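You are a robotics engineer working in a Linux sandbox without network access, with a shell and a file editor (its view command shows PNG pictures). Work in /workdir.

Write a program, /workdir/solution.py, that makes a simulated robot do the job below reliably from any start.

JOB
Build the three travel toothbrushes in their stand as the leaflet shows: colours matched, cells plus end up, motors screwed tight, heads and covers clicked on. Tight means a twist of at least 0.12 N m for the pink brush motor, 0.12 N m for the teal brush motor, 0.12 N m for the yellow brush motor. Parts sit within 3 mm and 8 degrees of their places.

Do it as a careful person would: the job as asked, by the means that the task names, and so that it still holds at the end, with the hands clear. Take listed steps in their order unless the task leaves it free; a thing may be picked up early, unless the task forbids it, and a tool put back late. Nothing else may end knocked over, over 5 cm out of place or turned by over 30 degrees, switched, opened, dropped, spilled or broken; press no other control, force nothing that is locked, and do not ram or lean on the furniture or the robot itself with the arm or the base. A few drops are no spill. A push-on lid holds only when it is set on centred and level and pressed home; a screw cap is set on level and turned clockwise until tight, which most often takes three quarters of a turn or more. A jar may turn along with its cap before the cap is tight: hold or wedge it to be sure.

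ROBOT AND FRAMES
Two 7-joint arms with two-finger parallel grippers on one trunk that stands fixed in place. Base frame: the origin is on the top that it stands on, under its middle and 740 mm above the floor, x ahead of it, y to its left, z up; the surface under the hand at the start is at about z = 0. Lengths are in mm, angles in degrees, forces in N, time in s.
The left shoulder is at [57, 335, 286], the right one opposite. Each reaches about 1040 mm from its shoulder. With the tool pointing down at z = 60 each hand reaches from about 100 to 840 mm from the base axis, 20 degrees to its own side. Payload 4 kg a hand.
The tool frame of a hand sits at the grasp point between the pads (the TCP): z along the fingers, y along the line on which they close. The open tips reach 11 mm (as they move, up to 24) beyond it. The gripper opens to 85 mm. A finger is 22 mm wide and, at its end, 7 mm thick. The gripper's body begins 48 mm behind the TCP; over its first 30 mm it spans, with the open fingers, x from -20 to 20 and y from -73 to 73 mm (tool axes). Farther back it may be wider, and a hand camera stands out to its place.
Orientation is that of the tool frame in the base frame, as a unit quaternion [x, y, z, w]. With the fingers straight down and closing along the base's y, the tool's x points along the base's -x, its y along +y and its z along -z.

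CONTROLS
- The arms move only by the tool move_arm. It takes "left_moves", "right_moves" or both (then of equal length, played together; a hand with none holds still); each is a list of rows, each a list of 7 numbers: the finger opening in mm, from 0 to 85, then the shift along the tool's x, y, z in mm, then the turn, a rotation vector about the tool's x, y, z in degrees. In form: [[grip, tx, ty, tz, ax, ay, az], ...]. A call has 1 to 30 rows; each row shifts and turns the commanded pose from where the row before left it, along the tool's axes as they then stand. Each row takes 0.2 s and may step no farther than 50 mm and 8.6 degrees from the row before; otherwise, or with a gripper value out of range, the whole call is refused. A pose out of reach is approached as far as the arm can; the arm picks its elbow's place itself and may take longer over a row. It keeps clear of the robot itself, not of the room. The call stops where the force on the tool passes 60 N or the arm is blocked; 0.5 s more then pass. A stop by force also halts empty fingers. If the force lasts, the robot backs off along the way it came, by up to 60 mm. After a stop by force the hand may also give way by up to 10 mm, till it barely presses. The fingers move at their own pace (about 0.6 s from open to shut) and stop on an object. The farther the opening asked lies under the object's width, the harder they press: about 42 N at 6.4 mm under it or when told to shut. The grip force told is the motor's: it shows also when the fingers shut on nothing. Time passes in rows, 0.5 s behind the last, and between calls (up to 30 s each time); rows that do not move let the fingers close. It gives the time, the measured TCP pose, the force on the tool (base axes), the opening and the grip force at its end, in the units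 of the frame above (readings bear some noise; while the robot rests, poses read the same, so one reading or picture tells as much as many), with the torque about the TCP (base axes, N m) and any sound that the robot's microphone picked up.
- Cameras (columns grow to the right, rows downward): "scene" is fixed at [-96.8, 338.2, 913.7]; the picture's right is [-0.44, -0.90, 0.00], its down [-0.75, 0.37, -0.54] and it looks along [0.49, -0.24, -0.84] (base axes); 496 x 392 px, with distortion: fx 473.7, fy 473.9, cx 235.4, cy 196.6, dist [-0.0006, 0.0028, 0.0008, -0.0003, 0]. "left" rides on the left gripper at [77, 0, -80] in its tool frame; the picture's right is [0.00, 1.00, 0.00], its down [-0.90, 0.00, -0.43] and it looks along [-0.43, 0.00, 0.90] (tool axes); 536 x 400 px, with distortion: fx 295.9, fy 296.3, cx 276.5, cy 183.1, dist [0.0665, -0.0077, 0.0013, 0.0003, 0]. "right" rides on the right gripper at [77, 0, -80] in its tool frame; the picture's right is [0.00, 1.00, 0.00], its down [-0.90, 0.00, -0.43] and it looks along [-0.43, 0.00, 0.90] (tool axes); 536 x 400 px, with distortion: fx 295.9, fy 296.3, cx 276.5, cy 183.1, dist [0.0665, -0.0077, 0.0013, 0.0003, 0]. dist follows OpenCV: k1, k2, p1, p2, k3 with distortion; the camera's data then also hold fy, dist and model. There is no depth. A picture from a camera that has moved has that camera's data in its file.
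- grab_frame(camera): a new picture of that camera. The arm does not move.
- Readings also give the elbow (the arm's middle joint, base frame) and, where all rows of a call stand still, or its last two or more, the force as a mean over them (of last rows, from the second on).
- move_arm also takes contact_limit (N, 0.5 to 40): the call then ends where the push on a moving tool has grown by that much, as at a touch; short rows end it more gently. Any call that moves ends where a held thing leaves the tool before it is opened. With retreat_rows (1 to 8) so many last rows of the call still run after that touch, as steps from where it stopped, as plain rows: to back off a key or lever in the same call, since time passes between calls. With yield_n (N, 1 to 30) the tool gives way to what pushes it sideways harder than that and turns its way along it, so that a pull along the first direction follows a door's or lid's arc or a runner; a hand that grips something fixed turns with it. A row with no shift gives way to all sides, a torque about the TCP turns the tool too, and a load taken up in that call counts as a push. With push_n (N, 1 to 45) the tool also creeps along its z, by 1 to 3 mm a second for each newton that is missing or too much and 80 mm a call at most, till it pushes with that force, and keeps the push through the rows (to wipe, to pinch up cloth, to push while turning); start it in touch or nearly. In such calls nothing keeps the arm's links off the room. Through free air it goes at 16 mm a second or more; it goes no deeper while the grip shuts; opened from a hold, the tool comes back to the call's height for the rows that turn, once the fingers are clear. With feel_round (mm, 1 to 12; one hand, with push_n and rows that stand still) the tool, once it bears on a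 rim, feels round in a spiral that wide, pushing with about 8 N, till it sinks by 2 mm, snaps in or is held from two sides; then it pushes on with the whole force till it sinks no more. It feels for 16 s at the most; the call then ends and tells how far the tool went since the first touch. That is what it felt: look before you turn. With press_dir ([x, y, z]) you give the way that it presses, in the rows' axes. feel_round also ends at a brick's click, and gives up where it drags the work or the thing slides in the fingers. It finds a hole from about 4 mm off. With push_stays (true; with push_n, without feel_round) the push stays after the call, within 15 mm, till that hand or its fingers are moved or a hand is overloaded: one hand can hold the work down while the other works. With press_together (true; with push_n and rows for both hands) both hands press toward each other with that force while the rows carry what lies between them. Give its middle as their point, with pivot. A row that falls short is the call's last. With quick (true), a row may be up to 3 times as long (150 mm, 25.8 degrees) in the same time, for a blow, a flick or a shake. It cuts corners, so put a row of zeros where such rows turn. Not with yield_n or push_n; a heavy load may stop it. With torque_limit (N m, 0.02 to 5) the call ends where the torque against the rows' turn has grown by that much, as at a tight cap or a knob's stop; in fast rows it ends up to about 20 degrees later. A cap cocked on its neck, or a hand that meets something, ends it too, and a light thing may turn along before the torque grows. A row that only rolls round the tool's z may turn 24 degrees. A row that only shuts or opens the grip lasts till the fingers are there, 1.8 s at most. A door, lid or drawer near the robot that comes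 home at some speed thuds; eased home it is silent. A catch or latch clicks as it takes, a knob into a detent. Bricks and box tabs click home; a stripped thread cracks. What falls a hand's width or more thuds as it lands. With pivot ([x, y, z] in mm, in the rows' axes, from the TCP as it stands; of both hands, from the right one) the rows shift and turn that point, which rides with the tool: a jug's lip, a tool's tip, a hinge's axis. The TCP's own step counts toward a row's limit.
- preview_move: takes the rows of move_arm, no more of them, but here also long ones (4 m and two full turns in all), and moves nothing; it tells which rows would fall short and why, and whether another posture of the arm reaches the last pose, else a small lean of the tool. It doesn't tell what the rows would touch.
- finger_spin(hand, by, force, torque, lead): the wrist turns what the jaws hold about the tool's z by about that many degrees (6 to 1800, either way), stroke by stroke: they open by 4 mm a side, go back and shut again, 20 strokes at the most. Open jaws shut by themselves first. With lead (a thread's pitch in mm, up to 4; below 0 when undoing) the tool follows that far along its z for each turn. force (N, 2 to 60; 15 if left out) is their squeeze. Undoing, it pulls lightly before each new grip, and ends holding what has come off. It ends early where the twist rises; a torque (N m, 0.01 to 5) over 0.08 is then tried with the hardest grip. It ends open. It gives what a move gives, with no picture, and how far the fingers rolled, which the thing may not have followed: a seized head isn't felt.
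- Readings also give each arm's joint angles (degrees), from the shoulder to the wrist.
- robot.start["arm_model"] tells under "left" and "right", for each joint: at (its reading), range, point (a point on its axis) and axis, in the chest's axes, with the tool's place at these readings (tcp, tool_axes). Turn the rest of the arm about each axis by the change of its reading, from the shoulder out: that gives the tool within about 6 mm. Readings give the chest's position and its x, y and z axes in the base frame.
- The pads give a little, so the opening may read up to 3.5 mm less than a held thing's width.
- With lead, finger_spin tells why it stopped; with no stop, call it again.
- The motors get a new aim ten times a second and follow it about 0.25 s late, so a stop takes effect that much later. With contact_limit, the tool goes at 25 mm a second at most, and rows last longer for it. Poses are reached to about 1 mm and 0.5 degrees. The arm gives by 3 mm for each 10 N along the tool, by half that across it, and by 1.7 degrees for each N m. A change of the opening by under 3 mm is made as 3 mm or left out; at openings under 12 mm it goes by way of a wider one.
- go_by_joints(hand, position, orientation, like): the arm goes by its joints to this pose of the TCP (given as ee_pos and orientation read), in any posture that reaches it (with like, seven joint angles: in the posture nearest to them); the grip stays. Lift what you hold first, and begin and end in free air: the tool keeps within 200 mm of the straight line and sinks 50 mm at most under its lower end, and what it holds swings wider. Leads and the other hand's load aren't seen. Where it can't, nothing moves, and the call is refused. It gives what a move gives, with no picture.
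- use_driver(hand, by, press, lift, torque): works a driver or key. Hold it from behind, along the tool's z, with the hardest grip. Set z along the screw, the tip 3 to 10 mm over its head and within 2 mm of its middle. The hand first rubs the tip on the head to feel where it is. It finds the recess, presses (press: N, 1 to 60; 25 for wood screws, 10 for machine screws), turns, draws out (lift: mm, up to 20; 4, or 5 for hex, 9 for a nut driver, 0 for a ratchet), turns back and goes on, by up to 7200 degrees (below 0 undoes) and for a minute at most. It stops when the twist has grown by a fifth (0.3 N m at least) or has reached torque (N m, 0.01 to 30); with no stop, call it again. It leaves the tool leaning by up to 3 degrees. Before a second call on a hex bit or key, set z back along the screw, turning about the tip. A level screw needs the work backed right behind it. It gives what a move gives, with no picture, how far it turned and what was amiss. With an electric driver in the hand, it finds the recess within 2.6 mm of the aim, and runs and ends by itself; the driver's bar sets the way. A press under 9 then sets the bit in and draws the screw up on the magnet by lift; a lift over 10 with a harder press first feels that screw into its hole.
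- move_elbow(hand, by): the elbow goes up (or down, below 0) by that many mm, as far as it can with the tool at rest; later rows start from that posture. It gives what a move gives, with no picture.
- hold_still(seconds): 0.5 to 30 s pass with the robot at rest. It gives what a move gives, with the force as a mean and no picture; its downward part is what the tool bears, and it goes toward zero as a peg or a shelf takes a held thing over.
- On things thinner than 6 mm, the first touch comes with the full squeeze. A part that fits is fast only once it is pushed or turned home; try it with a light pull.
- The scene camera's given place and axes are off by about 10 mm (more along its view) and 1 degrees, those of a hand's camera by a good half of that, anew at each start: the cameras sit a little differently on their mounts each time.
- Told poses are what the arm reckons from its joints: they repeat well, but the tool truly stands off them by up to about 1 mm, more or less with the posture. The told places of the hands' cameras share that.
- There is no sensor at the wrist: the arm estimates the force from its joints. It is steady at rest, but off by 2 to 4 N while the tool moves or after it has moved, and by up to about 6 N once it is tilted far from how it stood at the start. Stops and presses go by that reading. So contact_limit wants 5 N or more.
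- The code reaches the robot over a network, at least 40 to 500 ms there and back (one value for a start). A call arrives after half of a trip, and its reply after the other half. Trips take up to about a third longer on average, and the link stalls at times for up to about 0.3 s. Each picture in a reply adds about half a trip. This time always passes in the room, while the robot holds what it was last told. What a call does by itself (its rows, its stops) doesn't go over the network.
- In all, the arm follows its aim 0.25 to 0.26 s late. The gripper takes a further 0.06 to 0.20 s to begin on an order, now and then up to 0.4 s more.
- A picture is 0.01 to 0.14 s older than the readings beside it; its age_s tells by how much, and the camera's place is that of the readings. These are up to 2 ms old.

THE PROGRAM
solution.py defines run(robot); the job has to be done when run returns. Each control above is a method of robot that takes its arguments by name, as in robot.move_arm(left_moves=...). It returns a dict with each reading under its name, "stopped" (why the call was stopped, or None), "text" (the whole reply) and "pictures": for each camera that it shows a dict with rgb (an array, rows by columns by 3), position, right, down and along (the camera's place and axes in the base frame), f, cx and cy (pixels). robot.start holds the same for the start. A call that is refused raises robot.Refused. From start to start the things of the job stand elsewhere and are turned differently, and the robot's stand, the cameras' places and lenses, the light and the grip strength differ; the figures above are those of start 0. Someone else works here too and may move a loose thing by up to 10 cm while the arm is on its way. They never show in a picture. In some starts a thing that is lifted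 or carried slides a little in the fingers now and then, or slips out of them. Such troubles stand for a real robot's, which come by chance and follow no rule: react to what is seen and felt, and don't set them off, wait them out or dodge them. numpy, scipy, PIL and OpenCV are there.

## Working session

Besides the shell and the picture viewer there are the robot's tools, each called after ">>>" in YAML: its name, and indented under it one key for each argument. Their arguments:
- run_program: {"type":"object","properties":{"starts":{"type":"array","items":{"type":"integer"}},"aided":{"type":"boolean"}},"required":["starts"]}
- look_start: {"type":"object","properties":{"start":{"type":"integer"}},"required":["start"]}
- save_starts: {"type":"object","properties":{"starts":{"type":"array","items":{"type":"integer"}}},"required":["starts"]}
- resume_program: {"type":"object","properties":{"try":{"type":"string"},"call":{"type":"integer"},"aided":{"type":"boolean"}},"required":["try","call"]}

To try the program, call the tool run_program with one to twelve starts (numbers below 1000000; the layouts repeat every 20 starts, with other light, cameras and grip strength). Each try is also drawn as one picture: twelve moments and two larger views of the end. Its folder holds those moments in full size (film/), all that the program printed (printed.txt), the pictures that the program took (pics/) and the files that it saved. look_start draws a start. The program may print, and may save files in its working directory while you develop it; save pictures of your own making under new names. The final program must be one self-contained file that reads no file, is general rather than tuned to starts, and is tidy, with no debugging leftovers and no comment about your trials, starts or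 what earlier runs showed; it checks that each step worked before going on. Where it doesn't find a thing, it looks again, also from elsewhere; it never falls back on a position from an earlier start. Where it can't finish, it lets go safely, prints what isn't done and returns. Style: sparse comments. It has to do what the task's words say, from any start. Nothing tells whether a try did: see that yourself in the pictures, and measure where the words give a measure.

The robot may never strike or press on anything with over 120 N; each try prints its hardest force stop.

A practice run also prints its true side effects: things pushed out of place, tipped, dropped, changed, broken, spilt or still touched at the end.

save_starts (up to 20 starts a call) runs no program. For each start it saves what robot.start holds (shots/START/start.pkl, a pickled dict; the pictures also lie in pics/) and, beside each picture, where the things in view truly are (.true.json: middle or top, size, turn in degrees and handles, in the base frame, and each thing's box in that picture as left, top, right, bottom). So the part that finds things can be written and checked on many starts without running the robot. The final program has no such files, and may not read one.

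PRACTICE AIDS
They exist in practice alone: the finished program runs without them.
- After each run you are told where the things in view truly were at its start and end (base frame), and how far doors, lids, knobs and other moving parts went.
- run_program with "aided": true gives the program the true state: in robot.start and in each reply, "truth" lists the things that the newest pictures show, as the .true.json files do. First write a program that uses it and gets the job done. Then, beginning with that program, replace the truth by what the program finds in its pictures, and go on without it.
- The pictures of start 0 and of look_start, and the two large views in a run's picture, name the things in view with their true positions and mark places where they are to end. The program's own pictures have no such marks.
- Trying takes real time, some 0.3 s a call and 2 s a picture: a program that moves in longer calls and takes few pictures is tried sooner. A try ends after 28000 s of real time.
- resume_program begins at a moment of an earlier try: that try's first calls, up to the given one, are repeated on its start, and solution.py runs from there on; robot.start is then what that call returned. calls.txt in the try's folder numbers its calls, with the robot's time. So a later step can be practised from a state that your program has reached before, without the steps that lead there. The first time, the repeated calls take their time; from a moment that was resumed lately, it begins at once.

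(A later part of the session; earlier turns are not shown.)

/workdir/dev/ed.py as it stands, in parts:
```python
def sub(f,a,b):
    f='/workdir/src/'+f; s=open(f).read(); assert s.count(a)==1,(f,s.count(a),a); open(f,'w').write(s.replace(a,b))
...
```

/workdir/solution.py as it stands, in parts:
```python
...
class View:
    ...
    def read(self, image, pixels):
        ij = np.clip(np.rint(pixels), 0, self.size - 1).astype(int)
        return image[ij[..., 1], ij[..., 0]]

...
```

```bash
cd /workdir; dev/final.sh; sed -n '30,85p' src/a_geom.py; grep -v '# dev$' src/c_fit.py
```

```text
1971 lines; long: []
unused: []


def unit(v):
    v = np.asarray(v, float)
    return v / (np.linalg.norm(v, axis=-1, keepdims=True) + 1e-12)


def at(p, z):
    return np.array([p[0], p[1], z], float)


def ramp(x, zero, one):
    return np.clip((x - zero) / (one - zero), 0, 1)


def lattice(*axes):
    return np.stack(np.meshgrid(*axes, indexing="ij"), -1).reshape(-1, len(axes)).astype(float)


def heading(degrees):
    a = np.radians(degrees)
    return np.stack([np.cos(a), np.sin(a), 0 * a], -1)


def bearing(v):
    return float(np.degrees(np.arctan2(v[1], v[0])))


def turn(axis, degrees):
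    return Rotation.from_rotvec(unit(axis) * degrees, degrees=True).as_matrix()


def angle(a, b):
    return float(np.degrees(np.arccos(np.clip(unit(a) @ unit(b), -1, 1))))


def across(axis):
    """Two unit vectors square to the axis and to each other."""
    u = unit(np.cross(UP if abs(axis[2]) < 0.9 else [0.0, 1.0, 0.0], axis))
    return u, np.cross(axis, u)


def hand_frame(yaw, lean=0.0):
    """Fingers down with the camera facing along yaw; a lean tips the fingers that way too."""
    ahead = heading(yaw)
    side = np.cross(UP, ahead)
    return turn(side, -lean) @ np.column_stack([-ahead, side, -UP])


def balls(points, radius):
    points = np.reshape(points, (-1, 3))
    return np.column_stack([points, np.broadcast_to(radius, len(points))])


def rod(a, b, radius):
    return balls(np.linspace(a, b, 2 + int(norm(np.subtract(b, a)) / (0.6 * radius))), radius)


# ---------------------------------------------------------------- fitting round parts to pictures

class Shape:
    """A round part as a stack of cones (height, radius, height, radius, cue).

    The cue "own" is the part's colour, "clear" its see-through version, None anything else.
    Rims are further circles to be seen (height, radius, cue, 1 if the cue lies inside or else -1).
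    Cones in others belong to the parts around it, which hide it or stand behind it.
    """

    def __init__(self, cones, rims=(), others=()):
        self.cones, self.rims, self.others = cones, rims, list(others)
        self.length = max((c[2] for c in cones), default=0)
        self.radius = max((max(c[1], c[3]) for c in cones if c[4]), default=0)
        self.middle = max((c[2] for c in cones if c[4]), default=0) / 2


SHAPES = {
    "socket": Shape([], [(0, 19.0, "own", 1), (0, 13.85, "own", -1)]),
    "handle": Shape([(0, 11.8, 44, 12.5, "own"), (44, 10.3, 58, 10.3, "own")], [(58, 7.7, "dark", 1)]),
    "cell": Shape([(0, 6.9, 34, 6.9, "dark"), (34, 6.9, 49, 6.9, "green"), (49, 6.9, 50, 6.9, None)]),
    "ring": Shape([(0.6, 13.4, 3.4, 13.4, "dark")], [(2.5, 10.0, "dark", -1)]),
    "motor": Shape([(0, 12.7, 41, 12.7, "own"), (41, 10.1, 49, 10.1, None), (49, 2, 63, 2, None)]),
    "head": Shape([(0, 5.7, 15, 5.8, "own"), (15, 5.8, 38, 3.0, "own"), (38, 3.0, 46, 3.0, None),
                   (46, 8.0, 68, 8.0, None)]),
    "cover": Shape([(0, 12.8, 9, 12.8, "own"), (9, 12.6, 81, 12.6, "clear"), (81, 12.8, 84, 12.8, "own")]),
}


def circle(base, axis, height, radius, count):
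    """Points round an axis, and the outward direction at each."""
    u, v = across(axis)
    a = np.linspace(0, 2 * np.pi, count, endpoint=False)[:, None]
    radial = np.cos(a) * u + np.sin(a) * v
    return base + height * axis + radius * radial, radial


def pierced(eye, points, base, axis, cone):
    """Where the line of sight through each point runs through the cone: in front of it, behind it."""
    h0, r0, h1, r1 = cone[:4]
    d = points - eye
    o = eye - base
    oh, dh = o @ axis, d @ axis
    dh = np.where(abs(dh) < 1e-6, 1e-6, dh)
    op, dp = o - oh * axis, d - dh[:, None] * axis
    ta, tb = (h0 - oh) / dh, (h1 - oh) / dh
    t = np.clip(-(dp @ op) / ((dp * dp).sum(1) + 1e-9), np.minimum(ta, tb), np.maximum(ta, tb))
    radius = r0 + (r1 - r0) * (oh + t * dh - h0) / (h1 - h0)
    hit = norm(op + t[:, None] * dp) < radius + 0.3
    return hit & (t <= 1), hit & (t > 1)


def outline(view, shape, base, axis, spacing=1.5):
    """The pieces of a part's outline: points, their pixels, the normals in the picture, and the cue."""
    pieces = []

    def add(points, along, outward, cue, owner):
        for k, cone in enumerate(shape.cones + shape.others):
            if k != owner and cone[4] != "clear" and len(points):
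                front, behind = pierced(view.eye, points, base, axis, cone)
                keep = ~(front | (behind & (cone[4] in (cue, "green"))))
                points, along, outward = points[keep], along[keep], outward[keep]
        if len(points):
            p = view.project(points)
            t = unit(view.project(points + 0.1 * along) - p)
            n = np.stack([t[:, 1], -t[:, 0]], 1)
            n *= np.sign((n * (view.project(points + 0.1 * outward) - p)).sum(1))[:, None]
            pieces.append((points, p, n, cue))

    o = view.eye - base
    flat = o - (o @ axis) * axis
    for k, (h0, r0, h1, r1, cue) in enumerate(shape.cones):
        if cue in (None, "clear"):
            continue
        for h, r, end in ((h0, r0, -1), (h1, r1, 1)):
            points, radial = circle(base, axis, h, r, int(2 * np.pi * r / spacing))
            facing = (unit(view.eye - points) * radial).sum(1)
            end_seen = (o @ axis - h) * end > 0
            if end_seen and cue == "green" and end > 0:
                keep, outward = facing > 0.25, -radial
            else:
                keep, outward = (facing < 0 if end_seen else facing > 0), radial
            if not (end_seen and end < 0 and k > 0):
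                add(points[keep], np.cross(axis, radial)[keep], outward[keep], cue, k)
        c = (r0 + (r1 - r0) * (o @ axis - h0) / (h1 - h0)) / max(norm(flat), 1e-6)
        if abs(c) < 0.9:
            s = np.linspace(0, 1, max(2, int((h1 - h0) / spacing)) + 2)[1:-1, None]
            for way in (-1, 1):
                radial = c * unit(flat) + way * np.sqrt(1 - c * c) * np.cross(axis, unit(flat))
                a, b = base + h0 * axis + r0 * radial, base + h1 * axis + r1 * radial
                add(a + s * (b - a), np.tile(b - a, (len(s), 1)) / 50, np.tile(radial, (len(s), 1)), cue, k)
    for h, r, cue, sign in shape.rims:
        if o @ axis > h:
            points, radial = circle(base, axis, h, r, int(2 * np.pi * r / spacing))
            owner = max((k for k, c in enumerate(shape.cones) if c[0] <= h <= c[2] and r < c[1]), default=None)
            add(points, np.cross(axis, radial), sign * radial, cue, owner)
    return pieces


def find_edges(view, cue, pixels, normals, reach):
    """Along each normal, the offset and height of the cue's steepest fall."""
    s = np.arange(-reach - 3.0, reach + 3.01, 0.5)
    q = pixels[:, None] + s[None, :, None] * normals[:, None]
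    profile = sum(weight * map_coordinates(view.rgb[..., k], [q[..., 1], q[..., 0]], float, order=1, mode="nearest")
                  for k, weight in enumerate(CUES[cue]))
    fall, s = profile[:, :-4] - profile[:, 4:], s[2:-2]
    best = (fall * np.where(abs(s) <= reach, 1 - 0.4 * (s / reach) ** 2, 0)).argmax(1)
    height = fall[np.arange(len(best)), best]
    weight = np.clip(fall - 0.5 * height[:, None], 0, None) * (abs(s - s[best][:, None]) <= 2)
    return (weight * s).sum(1) / (weight.sum(1) + 1e-9), height


class Fit:
    """A part's pose from its outline in some views.

    spread holds how far the first guess may be off: shifts along, then turns about, the axes of
    frame. A seventh unknown is how much blur widens the part in the pictures.
    """

    def __init__(self, views, shape, colour, base, axis, spread, frame=np.eye(3), reach=8.0, pivot=None):
        base, axis = np.array(base, float), unit(axis)
        pivot = shape.middle if pivot is None else pivot
        spread = np.maximum(np.r_[spread, 0.15], 1e-3)
        self.moved, self.match, self.count, self.edges = np.zeros(7), 0.0, 0, []
        while True:
            centre = base + pivot * axis
            rows, gaps, found, self.edges = [], [], [], []
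            for view in views:
                for points, pixels, normals, cue in outline(view, shape, base, axis):
                    ok = view.sees(points, pixels)
                    if not ok.any():
                        continue
                    points, normals = points[ok], normals[ok]
                    pixels = pixels[ok]
                    gap, height = find_edges(view, colour if cue == "own" else cue, pixels, normals, reach)
                    steps = list(frame.T) + [np.cross(np.radians(e), points - centre) for e in frame.T]
                    moves = view.project(np.array([points + 0.01 * d for d in steps])) - pixels
                    rows.append(np.vstack([(moves * normals).sum(2) / 0.01, np.ones(len(gap))]).T)
                    gaps.append(gap - self.moved[6])
                    found.append(height > 8)
                    edge = pixels + gap[:, None] * normals
                    self.edges.append([a[found[-1]] for a in (points, edge, normals)])
            if not rows:
                break
            rows, gaps, found = np.vstack(rows), np.concatenate(gaps), np.concatenate(found)
            step = np.zeros(7)
            for scale in (reach, reach / 2, reach / 4, reach / 4):
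                weight = 2.0 * found / (1 + ((gaps - rows @ step) / scale) ** 2) ** 2 / max(1, reach / 2)
                normal = rows.T @ (rows * weight[:, None]) + np.diag(spread ** -2)
                step = np.linalg.solve(normal, rows.T @ (weight * gaps) - self.moved / spread ** 2)
            self.moved += step
            axis = Rotation.from_rotvec(frame @ step[3:6], degrees=True).apply(axis)
            base = centre + frame @ step[:3] - pivot * axis
            self.count = len(gaps)
            self.match = float((found & (abs(gaps - rows @ step) < 0.9)).mean())
            if reach <= 2.0:
                break
            reach = max(2.0, reach * 0.62)
        self.base, self.axis = base, axis


def likeness(views, shape, colour, base, axis):
    """How well the colours in the pictures overlap with those that the part would show, from 0 to 1."""
    scores = []
    for view in views:
        rims = [view.project(np.vstack([circle(base, axis, h0, r0, 20)[0], circle(base, axis, h1, r1, 20)[0]]))
                for h0, r0, h1, r1, _ in shape.cones]
        middle = base + shape.middle * axis
        border = int(4 * view.focal[0] / norm(middle - view.eye)) + 1
        low = np.maximum(np.vstack(rims).min(0).astype(int) - border, 0)
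        high = np.minimum(np.vstack(rims).max(0).astype(int) + border + 1, view.size)
        if (high - low < 5).any() or not view.sees(middle, view.project(middle)):
            continue
        window = slice(low[1], high[1]), slice(low[0], high[0])

        def filled(pixels):
            mask = np.zeros((high - low)[::-1], np.uint8)
            return cv2.fillConvexPoly(mask, cv2.convexHull(np.int32((pixels - low) * 16)), 1, 8, 4) > 0

        drawn = {cue: np.zeros((high - low)[::-1], np.float32) for *_, cue in shape.cones if cue not in (None, "clear")}
        judged = np.zeros((high - low)[::-1], np.uint8)
        level = (view.eye - base) @ axis
        for cone, rim in sorted(zip(shape.cones, rims), key=lambda c: -abs(c[0][0] + c[0][2] - 2 * level)):
            mask = filled(rim)
            judged |= mask
            for cue, image in drawn.items():
                image[mask] = np.maximum(image[mask], 0.5) if cone[4] == "clear" else cone[4] == cue
        for h, r, cue, sign in shape.rims:
            if sign < 0:
                drawn[cue][filled(view.project(circle(base, axis, h, r, 20)[0]))] = 0
        judged = cv2.dilate(judged, cv2.getStructuringElement(cv2.MORPH_ELLIPSE, (2 * border + 1,) * 2)) > 0
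        judged &= view.depth[window] > norm(middle - view.eye)
        both = either = 1e-6
        for cue, image in drawn.items():
            seen = np.float32(view.tint(colour if cue == "own" else cue)[window])
            if cue == "dark":
                seen = seen * (1 - view.tint("green")[window])
            image = cv2.GaussianBlur(image, (0, 0), 0.8)
            both, either = both + np.minimum(image, seen)[judged].sum(), either + np.maximum(image, seen)[judged].sum()
        scores.append(both / either)
    return float(np.mean(sorted(scores)[len(scores) // 4:])) if scores else 0.0


def shaft_shows(views, base, axis):
    """How clearly a motor's shaft stands out where it would be, from 0 to 1: this tells its ends apart."""
    h0, radius, h1 = SHAPES["motor"].cones[-1][:3]
    line, contrasts = base + np.outer(np.linspace(h0 + 3, h1 - 2, 10), axis), [0.0]
    for view in views:
        if view.sees(line, view.project(line)).all():
            aside = np.outer(np.linspace(-2, 2, 17) * radius, unit(np.cross(axis, view.eye - line[0])))
            profile = np.median(view.read(view.hsv[2], view.project(line[:, None] + aside)), 0)
            contrasts.append(np.ptp(profile - np.linspace(profile[0], profile[-1], 17)) / (profile.mean() + 0.1))
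    return float(ramp(np.mean(contrasts[1:] or contrasts), 0.05, 0.3))
```

```bash
cd /workdir; cat src/d_kin.py src/e_body.py | grep -v '# dev$'
```

```text
# ---------------------------------------------------------------- the arms' geometry

def spin(axis, degrees):
    """Rotation matrices about one axis for an array of angles."""
    a = np.radians(degrees)[..., None, None]
    k = np.cross(np.eye(3), axis)
    return np.eye(3) + np.sin(a) * k + (1 - np.cos(a)) * (k @ k)


def zyz(R, flip):
    """Euler angles about z, y, z; flip (1 or -1) is the sign of the middle one."""
    b = flip * np.arccos(np.clip(R[..., 2, 2], -1, 1))
    a = np.arctan2(flip * R[..., 1, 2], flip * R[..., 0, 2])
    c = np.arctan2(flip * R[..., 2, 1], -flip * R[..., 2, 0])
    return np.degrees(np.stack([a, b, c], -1))


class Chain:
    """Forward and inverse kinematics of one arm, for many postures at once."""

    def __init__(self, start, side):
        model = start["arm_model"][side]
        chest, origin = np.array(start["chest axes"]).T, np.array(start["chest position"])
        self.low, self.high = np.array(model["range"], float).T
        self.axes = unit(np.array(model["axis"]) @ chest.T)
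        self.points = np.array(model["point"]) @ chest.T + origin
        u, _, vt = np.linalg.svd(chest @ np.array(model["tool_axes"]).T)
        self.tcp, self.tool = chest @ model["tcp"] + origin, u @ vt
        points, axes, tcp, tool = self.forward(-np.array([model["at"]]))
        self.points, self.axes, self.tcp, self.tool = points[0], axes[0], tcp[0], tool[0]
        self.signs = np.sign([a[1 if k % 2 else 2] for k, a in enumerate(self.axes)])
        self.shoulder = at(self.points[0], self.points[1, 2])
        self.upper, self.fore = np.diff(self.points[1:6:2, 2])
        self.hand = self.tcp[2] - self.points[5, 2]

    def forward(self, q):
        """Points on the joints' axes, the axes, and the tool's pose."""
        R, shift = np.tile(np.eye(3), (len(q), 1, 1)), np.zeros((len(q), 3))
        points, axes = [], []
        for k in range(7):
            points.append(R @ self.points[k] + shift)
            axes.append(R @ self.axes[k])
            R = R @ spin(self.axes[k], q[:, k])
            shift = points[k] - R @ self.points[k]
        return np.stack(points, 1), np.stack(axes, 1), R @ self.tcp + shift, R @ self.tool

    def follow(self, q, p, R, rounds=3):
        """The nearest postures that bring the tool to these poses, and whether they do."""
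        for k in range(rounds + 1):
            points, axes, tcp, tool = self.forward(q)
            miss = np.concatenate([p - tcp, 300 * Rotation.from_matrix(R @ tool.transpose(0, 2, 1)).as_rotvec()], 1)
            if k == rounds:
                return q, norm(miss) < 1.0
            J = np.concatenate([np.cross(axes, tcp[:, None] - points), 300 * axes], 2)
            step = J @ np.linalg.solve(J.transpose(0, 2, 1) @ J + 25 * np.eye(6), miss[..., None])
            q = q + np.degrees(step[..., 0])

    def postures(self, p, R, swivels):
        """Postures for the poses, with the elbow swung from its highest by each swivel; and their poses' numbers."""
        wrist = p - self.hand * R[:, :, 2] - self.shoulder
        reach = norm(wrist)
        fold = (reach ** 2 - self.upper ** 2 - self.fore ** 2) / (2 * self.upper * self.fore)
        pose, swivel = [g.ravel() for g in np.meshgrid(np.nonzero((fold > -0.85) & (fold < 0.985))[0], swivels)]
        if not len(pose):
            return np.zeros((0, 7)), pose
        wrist, reach, bend = wrist[pose], reach[pose, None], np.degrees(np.arccos(fold[pose]))
        line = wrist / reach
        top = unit(UP - line * line[:, 2:])
        a = np.radians(swivel)[:, None]
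        out = np.cos(a) * top + np.sin(a) * np.cross(line, top)
        run = (reach ** 2 + self.upper ** 2 - self.fore ** 2) / (2 * reach)
        z = unit(run * line + np.sqrt(self.upper ** 2 - run ** 2) * out)
        y = self.signs[3] * unit(np.cross(z, line))
        upper = np.stack([np.cross(y, z), y, z], -1)
        fore = upper @ spin(self.axes[3], bend)
        rest = fore.transpose(0, 2, 1) @ R[pose] @ self.tool.T
        q = np.vstack([np.column_stack([zyz(upper, s), bend * self.signs[3], zyz(rest, w)])
                       for s, w in itertools.product((1, -1), repeat=2)]) * self.signs
        pose = np.tile(pose, 4)
        near = self.slack(q) > -4
        if not near.any():
            return q[near], pose[near]
        q, good = self.follow(q[near], p[pose[near]], R[pose[near]])
        good &= self.slack(q) > 0
        return q[good], pose[near][good]

    def slack(self, q):
        return np.minimum(q - self.low, self.high - q).min(-1)


# ---------------------------------------------------------------- the robot's body

CAMERA = np.array([77.0, 0.0, -80.0])
LINK = 50.0
PARKED = np.array([8.0, -5.0, 0.0, 60.0, 0.0, 105.0, 90.0])
MARGINS = np.array([0.0, 1.0, 3.0, 3.0, 4.0, 4.0, 5.0, 5.0, 5.0])


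def tip_reach(width):
    """How far the fingertips stand beyond the TCP."""
    return np.sqrt(57.0 ** 2 - (width / 2 - 5.5) ** 2) - 32.8


def hand_boxes(width):
    """The half of the hand on the tool's +y side, as boxes: low and high x, y and z."""
    tip, y = tip_reach(width), width / 2
    return np.array([
        [(-11, 11), (y, y + 8), (tip - 20, tip)],
        [(-12, 12), (y, y + 15), (tip - 38, tip - 20)],
        [(-14, 14), (y + 3, y + 32), (tip - 60, tip - 38)],
        [(-20, 20), (y + 6, max(66, y + 32)), (-52, tip - 60)],
        [(-20, 20), (0, 73), (-105, -48)],
        [(-40, 40), (0, 45), (-160, -78)],
        [(60, 102), (0, 15), (-112, -72)],
        [(30, 90), (0, 8), (-145, -100)],
        [(0, 90), (0, 46), (-170, -140)],
    ], float)


def finger_corners(width):
    corners = np.array([lattice(*box) for box in hand_boxes(width)[:3]])
    return np.concatenate([corners, corners * [1, -1, 1]])


def mast():
    """The post between the arms."""
    foot = [circle(np.zeros(3), UP, z, 39, 24)[0] for z in (12, 30)]
    plate = lattice(np.linspace(-101, 57, 18), np.linspace(-22, 22, 6), [94])
    return np.vstack([balls(foot, 12.0), balls([0, 0, 55], 42.0), balls(plate, 10.0),
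                      rod((-8, 0, 100), (-200, 0, 900), 22.0)])


def link_points(chain, q):
    """Points along the middle of the upper arm, the forearm and the wrist."""
    points, _, tcp, tool = chain.forward(q)
    joints = [np.broadcast_to(chain.shoulder, tcp.shape), points[:, 3], points[:, 5], tcp - 170 * tool[:, :, 2]]
    links = zip(joints, joints[1:], (9, 7, 3))
    return np.concatenate([np.linspace(a, b, count + 1, axis=1)[:, 1:] for a, b, count in links], 1)


def hand_gaps(p, R, width, load, spheres, walls, most=40.0):
    """For poses of a hand with its load: the gap to spheres and walls, and its lowest point's height."""
    boxes = hand_boxes(width)
    middles, halves, radii = boxes.mean(2), np.diff(boxes)[..., 0] / 2, MARGINS
    if load is not None:
        held = load.spheres()[::2]
        held[:, 1] = abs(held[:, 1])
        middles, halves = np.vstack([middles, held[:, :3]]), np.vstack([halves, 0 * held[:, :3]])
        radii = np.r_[radii, held[:, 3]]

    def farthest(direction):
        d = direction @ R
        d[:, 1] = abs(d[:, 1])
        return p @ direction + (d @ middles.T + abs(d) @ halves.T + radii).max(1)

    gap = np.min([np.full(len(p), most)] + [offset - farthest(normal) for normal, offset in walls], 0)
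    i, j = np.nonzero(cdist(p - 55 * R[:, :, 2], spheres[:, :3]) - spheres[:, 3] < 150 + most)
    local = np.einsum("nk,nkl->nl", spheres[j, :3] - p[i], R[i]).astype(np.float32)
    local[:, 1] = abs(local[:, 1])
    pairs = np.full(len(i), np.inf, np.float32)
    for middle, half, radius in zip(np.float32(middles), np.float32(halves), np.float32(radii)):
        out = np.maximum(abs(local - middle) - half, 0)
        pairs = np.minimum(pairs, np.sqrt(np.einsum("nk,nk->n", out, out)) - radius)
    np.minimum.at(gap, i, pairs - spheres[j, 3])
    return gap, -farthest(-UP)
```

```bash
cd /workdir; cat src/g_arm.py | grep -v '# dev$'
```

```text
# ---------------------------------------------------------------- the room and the arms in it

class Room:
    """All that is known to stand around the robot. Until it has been looked at, a low ceiling of things is assumed."""

    def __init__(self):
        self.fixtures = mast()
        self.walls = []
        self.headroom = 310.0
        self.stand = self.busy = None
        self.boards, self.loose, self.brushes, self.arms = [], [], [], []

    def floor(self, points):
        z = np.zeros(len(points))
        for board in self.boards:
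            z[board.under(points)] = Board.top
        z[self.stand.under(points)] = DECK
        return z

    def put_stand(self, stand):
        self.stand = stand
        for brush in self.brushes:
            brush.base, brush.axis = at(stand.socket(brush.colour), 0), UP

    def tall(self, arm, skip=()):
        """Spheres round what may stand in the way of an arm or its view: all but the stand and the boards.

        The busy arm counts as parked, as it will be when the other one moves.
        """
        others = [other.spheres(PARKED if other is self.busy else None) for other in self.arms if other is not arm]
        parts = [part.spheres() for part in self.loose + self.brushes if part not in skip]
        return np.vstack([self.fixtures] + others + parts)

    def spheres(self, arm, skip=()):
        pegs = [rod(at(peg, 8), at(peg, 15), 10.5) for board in self.boards for peg in board.pegs
                if all(norm((peg - part.base)[:2]) > 12 for part in skip)]
        flat = [thing.spheres() for thing in self.boards + [self.stand] if thing]
        return np.vstack([self.tall(arm, skip), arm.column] + pegs + flat)


class Arm:
    """One arm: its readings, the pose that it was last told, and ways to move it safely."""

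    def __init__(self, robot, side, room, readings):
        self.robot, self.side, self.room, self.readings = robot, side, room, readings
        self.chain = Chain(robot.start, side)
        self.column = rod(at(self.chain.shoulder, 0), self.chain.shoulder, LINK)
        self.mount = np.zeros(6)
        self.load, self.sighted = None, None
        self.snapped, self.balks = False, 0
        self.grip = min(85.0, self.width)
        self.aim = self.p, self.R

    p = property(lambda self: np.array(self.readings[self.side + "_ee_pos"]))
    R = property(lambda self: Rotation.from_quat(self.readings[self.side + "_orientation"]).as_matrix())
    q = property(lambda self: np.array(self.readings[self.side + "_joint angles"]))
    width = property(lambda self: self.readings[self.side + "_grip_width"])
    force = property(lambda self: np.array(self.readings[self.side + "_contact_force"]))
    moment = property(lambda self: np.array(self.readings[self.side + "_moment"]))

    def spheres(self, q=None):
        q = np.array([self.q if q is None else q])
        _, _, p, R = self.chain.forward(q)
        hand = p + np.array([(0, 0, 0), (0, 30, -60), (0, -30, -60), (50, 0, -90), (45, 0, -140)]) @ R[0].T
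        return np.vstack([self.column, balls(link_points(self.chain, q), LINK), balls(hand, 58.0)])

    def note(self, reply, may_stop=False):
        self.readings.update(reply)
        self.snapped |= "snap" in reply["text"]
        short = "out of reach" in reply["text"]
        if reply["stopped"] or short:
            self.aim = self.p, self.R
        if self.load is not None and "left the tool" in reply["text"]:
            self.load = None
            raise Trouble("the part slipped out of the fingers")
        if reply["stopped"] and not may_stop:
            raise Balk(f"the {self.side} arm was stopped: {reply['stopped']}")
        if short:
            raise Balk(f"the {self.side} arm fell short")
        return bool(reply["stopped"])

    # ---- short moves

    def play(self, steps, **limits):
        """Runs steps (shift, turn) in the tool's axes; tells whether one of the limits ended them."""
        for k in range(0, len(steps), 30):
            rows = [[float(self.grip)] + [float(v) for v in step] for step in steps[k:k + 30]]
            reply = self.robot.move_arm(**{self.side + "_moves": rows}, **limits)
            for row in rows:
                p, R = self.aim
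                self.aim = p + R @ row[1:4], R @ Rotation.from_rotvec(row[4:], degrees=True).as_matrix()
            if self.note(reply, may_stop=bool(limits)):
                return True
        return False

    def slide(self, p, R=None, step=16.0, rest=2, **limits):
        p0, R0 = self.aim
        swing = Rotation.from_matrix(R0.T @ (R0 if R is None else R)).as_rotvec(degrees=True)
        n = int(max(norm(p - p0) / step, norm(swing) / 7)) + 1
        steps = [np.r_[(p - p0) @ R0 @ turn(swing, norm(swing) * k / n), swing] / n for k in range(n)]
        return self.play(steps + [np.zeros(6)] * rest, **limits)

    def jaws(self, width):
        if width != self.grip:
            self.grip = width
            self.play([np.zeros(6)] * 2)

    def pose_for(self, point, axis):
        """The pose next to the aim in which the load's lower end is at a point, along an axis."""
        R = self.aim[1]
        now = R @ self.load.axis
        R = turn(np.cross(now, axis), angle(now, axis)) @ R
        return point - R @ self.load.base, R

    def settle(self, point, tip=np.zeros(3)):
        """Takes out what is left between a point of the tool and its place."""
        for _ in range(3):
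            miss = point - self.p - self.R @ tip
            if norm(miss) > 6:
                raise Trouble(f"the {self.side} hand doesn't get to its place")
            if norm(miss[:2]) < 0.3 and abs(miss[2]) < 0.8:
                break
            self.slide(self.aim[0] + 0.85 * miss, rest=1)

    def feel(self, p, step=5.0, limit=7):
        """Goes straight to a point; tells whether something held it up. A short push tells a touch from noise."""
        while self.slide(p, step=step, rest=1, contact_limit=limit):
            here, left = self.p, p - self.aim[0]
            if norm(left) < 1.5:
                break
            push = min(3.0, norm(left))
            self.slide(self.aim[0] + push * unit(left), step=2)
            if (self.p - here) @ unit(left) < 0.6 * push:
                return True
        return False

    def ease(self):
        """Takes the push off what the hand bears on."""
        self.slide(self.p + 0.5 * UP, step=3, rest=1)

    def rise(self):
        """Straight up, until the hand and its load are above the things near it."""
        heights = np.arange(0, 250, 10.0)
        p, R = self.aim
        gap, low = self.hand_gaps(p + np.outer(heights, UP), np.tile(R, (len(heights), 1, 1)))
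        free = np.minimum(gap, low - self.room.headroom)
        if free[0] < 6:
            self.slide(p + heights[np.minimum(free, 12).argmax()] * UP, step=18, rest=0)

    # ---- clearances and postures

    def hand_gaps(self, p, R, width=None, skip=(), most=40.0):
        """With a width, the gaps of the bare hand opened that far; else of the hand as it is."""
        return hand_gaps(p, R, width or self.width, None if width else self.load,
                         self.room.spheres(self, skip), self.room.walls, most)

    def link_gaps(self, q):
        points = link_points(self.chain, q)
        spheres = self.room.tall(self)
        spheres = spheres[spheres[:, 2] + spheres[:, 3] > points[..., 2].min() - LINK - 40]
        gaps = [(cdist(points[:, k], spheres[:, :3]) - spheres[:, 3]).min(1) - 8 for k in range(points.shape[1])]
        gaps += [offset - (points @ normal).max(1) for normal, offset in self.room.walls]
        return np.min(gaps + [points[..., 2].min(1) - 30], 0) - LINK

    def shifted(self, q, shift):
        """The postures that these become when the tool goes straight by a shift, and whether it can."""
        _, _, p, R = self.chain.forward(q)
        for share in np.linspace(0, 1, int(np.max(norm(shift)) / 50) + 2)[1:]:
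            q, good = self.chain.follow(q, p + share * shift, R, rounds=2)
        return q, good & (self.chain.slack(q) > 3) & (q[:, 5] > 8)

    def can_roll(self, q, roll, **hand):
        """Whether there is room in these postures to roll the tool by an angle."""
        _, _, p, R = self.chain.forward(q)
        free = np.ones(len(q), bool)
        for _ in range(roll // 15):
            R = R @ turn(UP, 15)
            q, good = self.chain.follow(q, p, R, rounds=2)
            free &= good & (self.chain.slack(q) > 15) & (self.link_gaps(q) > 10)
            free &= self.hand_gaps(p, R, most=5.0, **hand)[0] > 2
        return free

    def options(self, p, R, cost, near, hover=0.0, least=0.0, pull=0.006, **hand):
        """Safe postures for these poses, best first, as (cost, posture, pose's number).

        The postures are those at hover above the poses, from where the hand can come straight down.
        """
        hover = np.broadcast_to(hover, len(p))
        gap, live = np.full(len(p), 14.0), np.arange(len(p))
        for share in (0, 0.15, 0.35, 0.65, 1) if hover.any() else (0,):
            here, low = self.hand_gaps(p[live] + np.outer(share * hover[live], UP), R[live], most=14.0, **hand)
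            gap[live] = np.minimum(gap[live], here)
            live = live[(gap[live] > 0) & (low > least)]
            if not len(live):
                return []
        q, k = self.chain.postures(p[live], R[live], np.arange(-75, 76, 15.0))
        good = (self.chain.slack(q) > 5) & (q[:, 5] > 12)
        q, k = q[good], live[k[good]]
        if not len(q):
            return []
        tight = np.minimum(q - self.chain.low, self.chain.high - q)
        cost = (cost[k] + 3 * (1 - gap[k] / 14) ** 2 + pull * norm(q - near) + (ramp(tight, 20, 0) ** 2).sum(1)
                + ramp(q[:, 5], 35, 10) + ramp(q[:, 1], 5, -25) + (q[:, 2] / 90) ** 2)
        found = []
        for chunk in np.array_split(np.argsort(cost), len(q) // 250 + 1):
            above, good = self.shifted(q[chunk], np.outer(hover[k[chunk]], UP))
            links = np.minimum(self.link_gaps(q[chunk]), self.link_gaps(above))
            total = cost[chunk] + 2 * ramp(links, 45, 0) ** 2
            found += [(total[n], above[n], k[chunk[n]]) for n in np.nonzero(good & (links > 0))[0]]
            if len(found) > 200:
                break
        return sorted(found, key=lambda option: option[0])

    # ---- long moves

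    def route(self, goal):
        """Postures to go by, straight in the joints, that keep the arm and its load clear; if any are found."""
        def gaps(q):
            gap, low = self.hand_gaps(*self.chain.forward(q)[2:], most=30.0)
            return np.min([gap, low - self.room.headroom, self.link_gaps(q) + 15], 0)

        start, legs = self.q, {}
        need = min(4.0, *gaps(np.array([start, goal]))) - 1.5

        def cost(stops):
            total = 0.0
            for a, b in zip(stops, stops[1:]):
                key = a.tobytes() + b.tobytes()
                if key not in legs:
                    gap = gaps(np.linspace(a, b, int(norm(b - a) / 2.5) + 2))
                    legs[key] = np.inf if gap.min() < need else 15 + norm(b - a) + 25 * (ramp(gap, 30, 0) ** 2).sum()
                total += legs[key]
                if total == np.inf:
                    break
            return total

        def raised(q):
            above, good = self.shifted(np.tile(q, (3, 1)), np.outer([50, 130, 260], UP))
            return [[]] + [[a] for a in above[good]]

        ways = [[start, goal]]
        if cost(ways[0]) > 45 + norm(goal - start):
            ends = list(itertools.product(raised(start), raised(goal)))
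            ways = [[start] + a + b + [goal] for a, b in ends]
            rng = np.random.default_rng(0)
            while min(map(cost, ways)) == np.inf and len(ways) < 150:
                a, b = ends[rng.integers(len(ends))]
                via = (start + goal) / 2 + rng.uniform() * (PARKED - (start + goal) / 2) * [1, 1, 1, 1, 1, 1, 0]
                via = np.clip(via + rng.normal(0, 12, 7), self.chain.low + 8, self.chain.high - 8)
                ways.append([start] + a + [via] + b + [goal])
        best = min(ways, key=cost)
        return best[1:] if cost(best) < np.inf else []

    def leg(self, q, splits=3):
        _, _, path, tools = self.chain.forward(np.linspace(self.q, q, 16))
        stray = norm(path - np.linspace(path[0], path[-1], 16)).max()
        if not splits or (stray < 140 and path[:, 2].min() > min(path[0, 2], path[-1, 2]) - 30):
            try:
                reply = self.robot.go_by_joints(hand=self.side, position=path[-1].tolist(), like=q.tolist(),
                                                orientation=Rotation.from_matrix(tools[-1]).as_quat().tolist())
                self.aim = path[-1], tools[-1]
                self.note(reply)
                return
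            except self.robot.Refused as refusal:
                if not splits:
                    raise Balk(f"the {self.side} arm can't go there: {refusal}")
        self.leg((self.q + q) / 2, splits - 1)
        self.leg(q, splits - 1)

    def travel(self, *goals):
        """Goes to the first of these postures to which there is a clear way."""
        if abs(self.q - goals[0]).max() < 0.5:
            return
        self.rise()
        way = []
        for _ in range(4):
            if goals and not way:
                way = self.route(goals[0])
                goals = [q for q in goals if norm(q - goals[0]) > 30]
        if not way:
            raise Balk(f"the {self.side} arm finds no clear way")
        for q in way:
            self.leg(q)

    def park(self):
        if abs(self.q - PARKED).max() > 12:
            self.travel(PARKED)

    # ---- looking

    def look(self, skip=(), at_load=False):
        """A picture, with what hides the parts in skip (or the load) marked in it."""
        view = View(self.robot.grab_frame(camera=self.side)["pictures"][self.side], self.mount)
        view.arm = self
        view.hulls = list(self.p + finger_corners(self.width) @ self.R.T)
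        if self.load is not None and not at_load:
            held = self.load.moved(self.p, self.R)
            view.hulls += [np.vstack([circle(held.base, held.axis, h, max(r0, r1) + 1, 12)[0] for h in (h0, h1)])
                           for h0, r0, h1, r1, _ in held.shape.cones]
        if at_load:
            return view
        view.robot = np.vstack([self.column] + [arm.spheres() for arm in self.room.arms if arm is not self])
        return view.block(self.room.tall(self, skip), view.hulls)

    def look_from(self, postures, skip=()):
        self.travel(*postures)
        self.play([np.zeros(6)] * 2)
        return self.look(skip)

    def sight_load(self, view):
        held = self.load.moved(self.p, self.R)
        return Fit([view], held.shape, held.colour, held.base, held.axis, (3, 0.3, 3, 0.3, 5, 0.3), frame=self.R)

    def check_load(self, adjust):
        """Looks whether the load still sits in the fingers where it is thought to, or as it looked when taken.

        A small difference may be the picture's fault, and is taken over only with adjust.
        """
        fit, before = self.sight_load(self.look(at_load=True)), self.sighted
        sight = unit(self.load.middle - CAMERA)

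        def amount(slid):
            return max(norm(np.cross(slid[:3], sight)) / 3, norm(slid[:3]) / 9, abs(slid[4]) / 8)

        slid = min(fit.moved, fit.moved - before.moved, key=amount)
        askew = amount(slid) > 1 or fit.match < 0.4 * before.match
        if askew or adjust:
            middle = self.load.middle + slid[:3]
            self.load.axis = turn((0, 1, 0), slid[4]) @ self.load.axis
            self.load.base = middle - self.load.shape.middle * self.load.axis
        if askew:
            raise Trouble(f"the {self.load.name} has slid in the fingers")

    def viewpoints(self, target, skip, near, ranges=(175, 240), slant=28.0, size=16.0):
        """Safe postures from which a point is in clear view, best first, with the line of sight of each."""
        rays = unit([(-0.25, 0, 1), (-0.25, 0.42, 1), (-0.25, -0.42, 1)])
        if self.load is not None:
            held = self.load.spheres()
            clear = (norm(np.cross(held[:, None, :3] - CAMERA, rays)) - held[:, 3:]).min(0)
            rays = rays[clear >= min(size, clear.max()) - 1]
        else:
            rays = rays[:1]
        frames = np.array([hand_frame(yaw, lean) for yaw in range(0, 360, 15) for lean in (-15, 0, 15, 30, 45)])
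        f, r, d = lattice(range(len(frames)), range(len(rays)), ranges).astype(int).T
        R = frames[f]
        sight = np.einsum("nkl,nl->nk", R, rays[r])
        eye = target - d[:, None] * sight
        tall = self.room.tall(self, skip)
        tall = tall[norm(tall[:, :3] - target) < max(ranges) + 60]
        offset = tall[:, :3] - target
        along = np.clip(-sight @ offset.T, 0, d[:, None])
        miss = np.sqrt(np.maximum((offset ** 2).sum(1) + along * (along + 2 * sight @ offset.T), 0)) - tall[:, 3]
        cost = (4 * ramp(miss.min(1, initial=99), size, -4) + ((np.degrees(np.arccos(-sight[:, 2])) - slant) / 22) ** 2
                + (d - ranges[0]) / 90)
        found = self.options(eye - R @ CAMERA, R, cost, near, least=self.room.headroom + 8)
        return [(c, q, sight[k]) for c, q, k in found]

    def inspect(self, target, skip, near=None, **how):
        """Two pictures of a point from different sides, the last from close to the posture near."""
        found = self.viewpoints(target, skip, self.q if near is None else near, **how)
        if not found:
            raise Balk(f"the {self.side} hand gets no view of the place")
        _, q, sight = found[0]
        aside = sorted(found, key=lambda o: o[0] + 0.004 * norm(o[1] - q) + 5 * ramp(angle(o[2], sight), 42, 10))
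        order = (found, aside) if near is None else (aside, found)
        return [self.look_from([option[1] for option in options], skip) for options in order]
```

```bash
cd /workdir; python3 - <<'E'
exec(open('/workdir/dev/ed.py').read())
sub('g_arm.py','''self.side + "_moment"]))\n''','''self.side + "_moment"]))  # dev\n''')
sub('g_arm.py','''"""All that is known to stand around the robot. Until it has been looked at, a low ceiling of things is assumed."""''','''"""All that is known to stand around the robot; the hands travel above headroom, which is high at first."""''')
E
dev/final.sh; grep -n "property" solution.py | awk -F'[ =]+' '{print $2}' | while read n; do echo -n "$n:$(grep -c "\.$n\b" solution.py) "; done; echo; grep -n "open(\|pickle\|truth\|note('" solution.py; cp solution.py /tmp/final_032.py
```

```text
1970 lines; long: []
unused: []
@property:0 @property:0 shape:23 top:5 p:15 R:20 q:13 width:6 force:2 arm:27 
```

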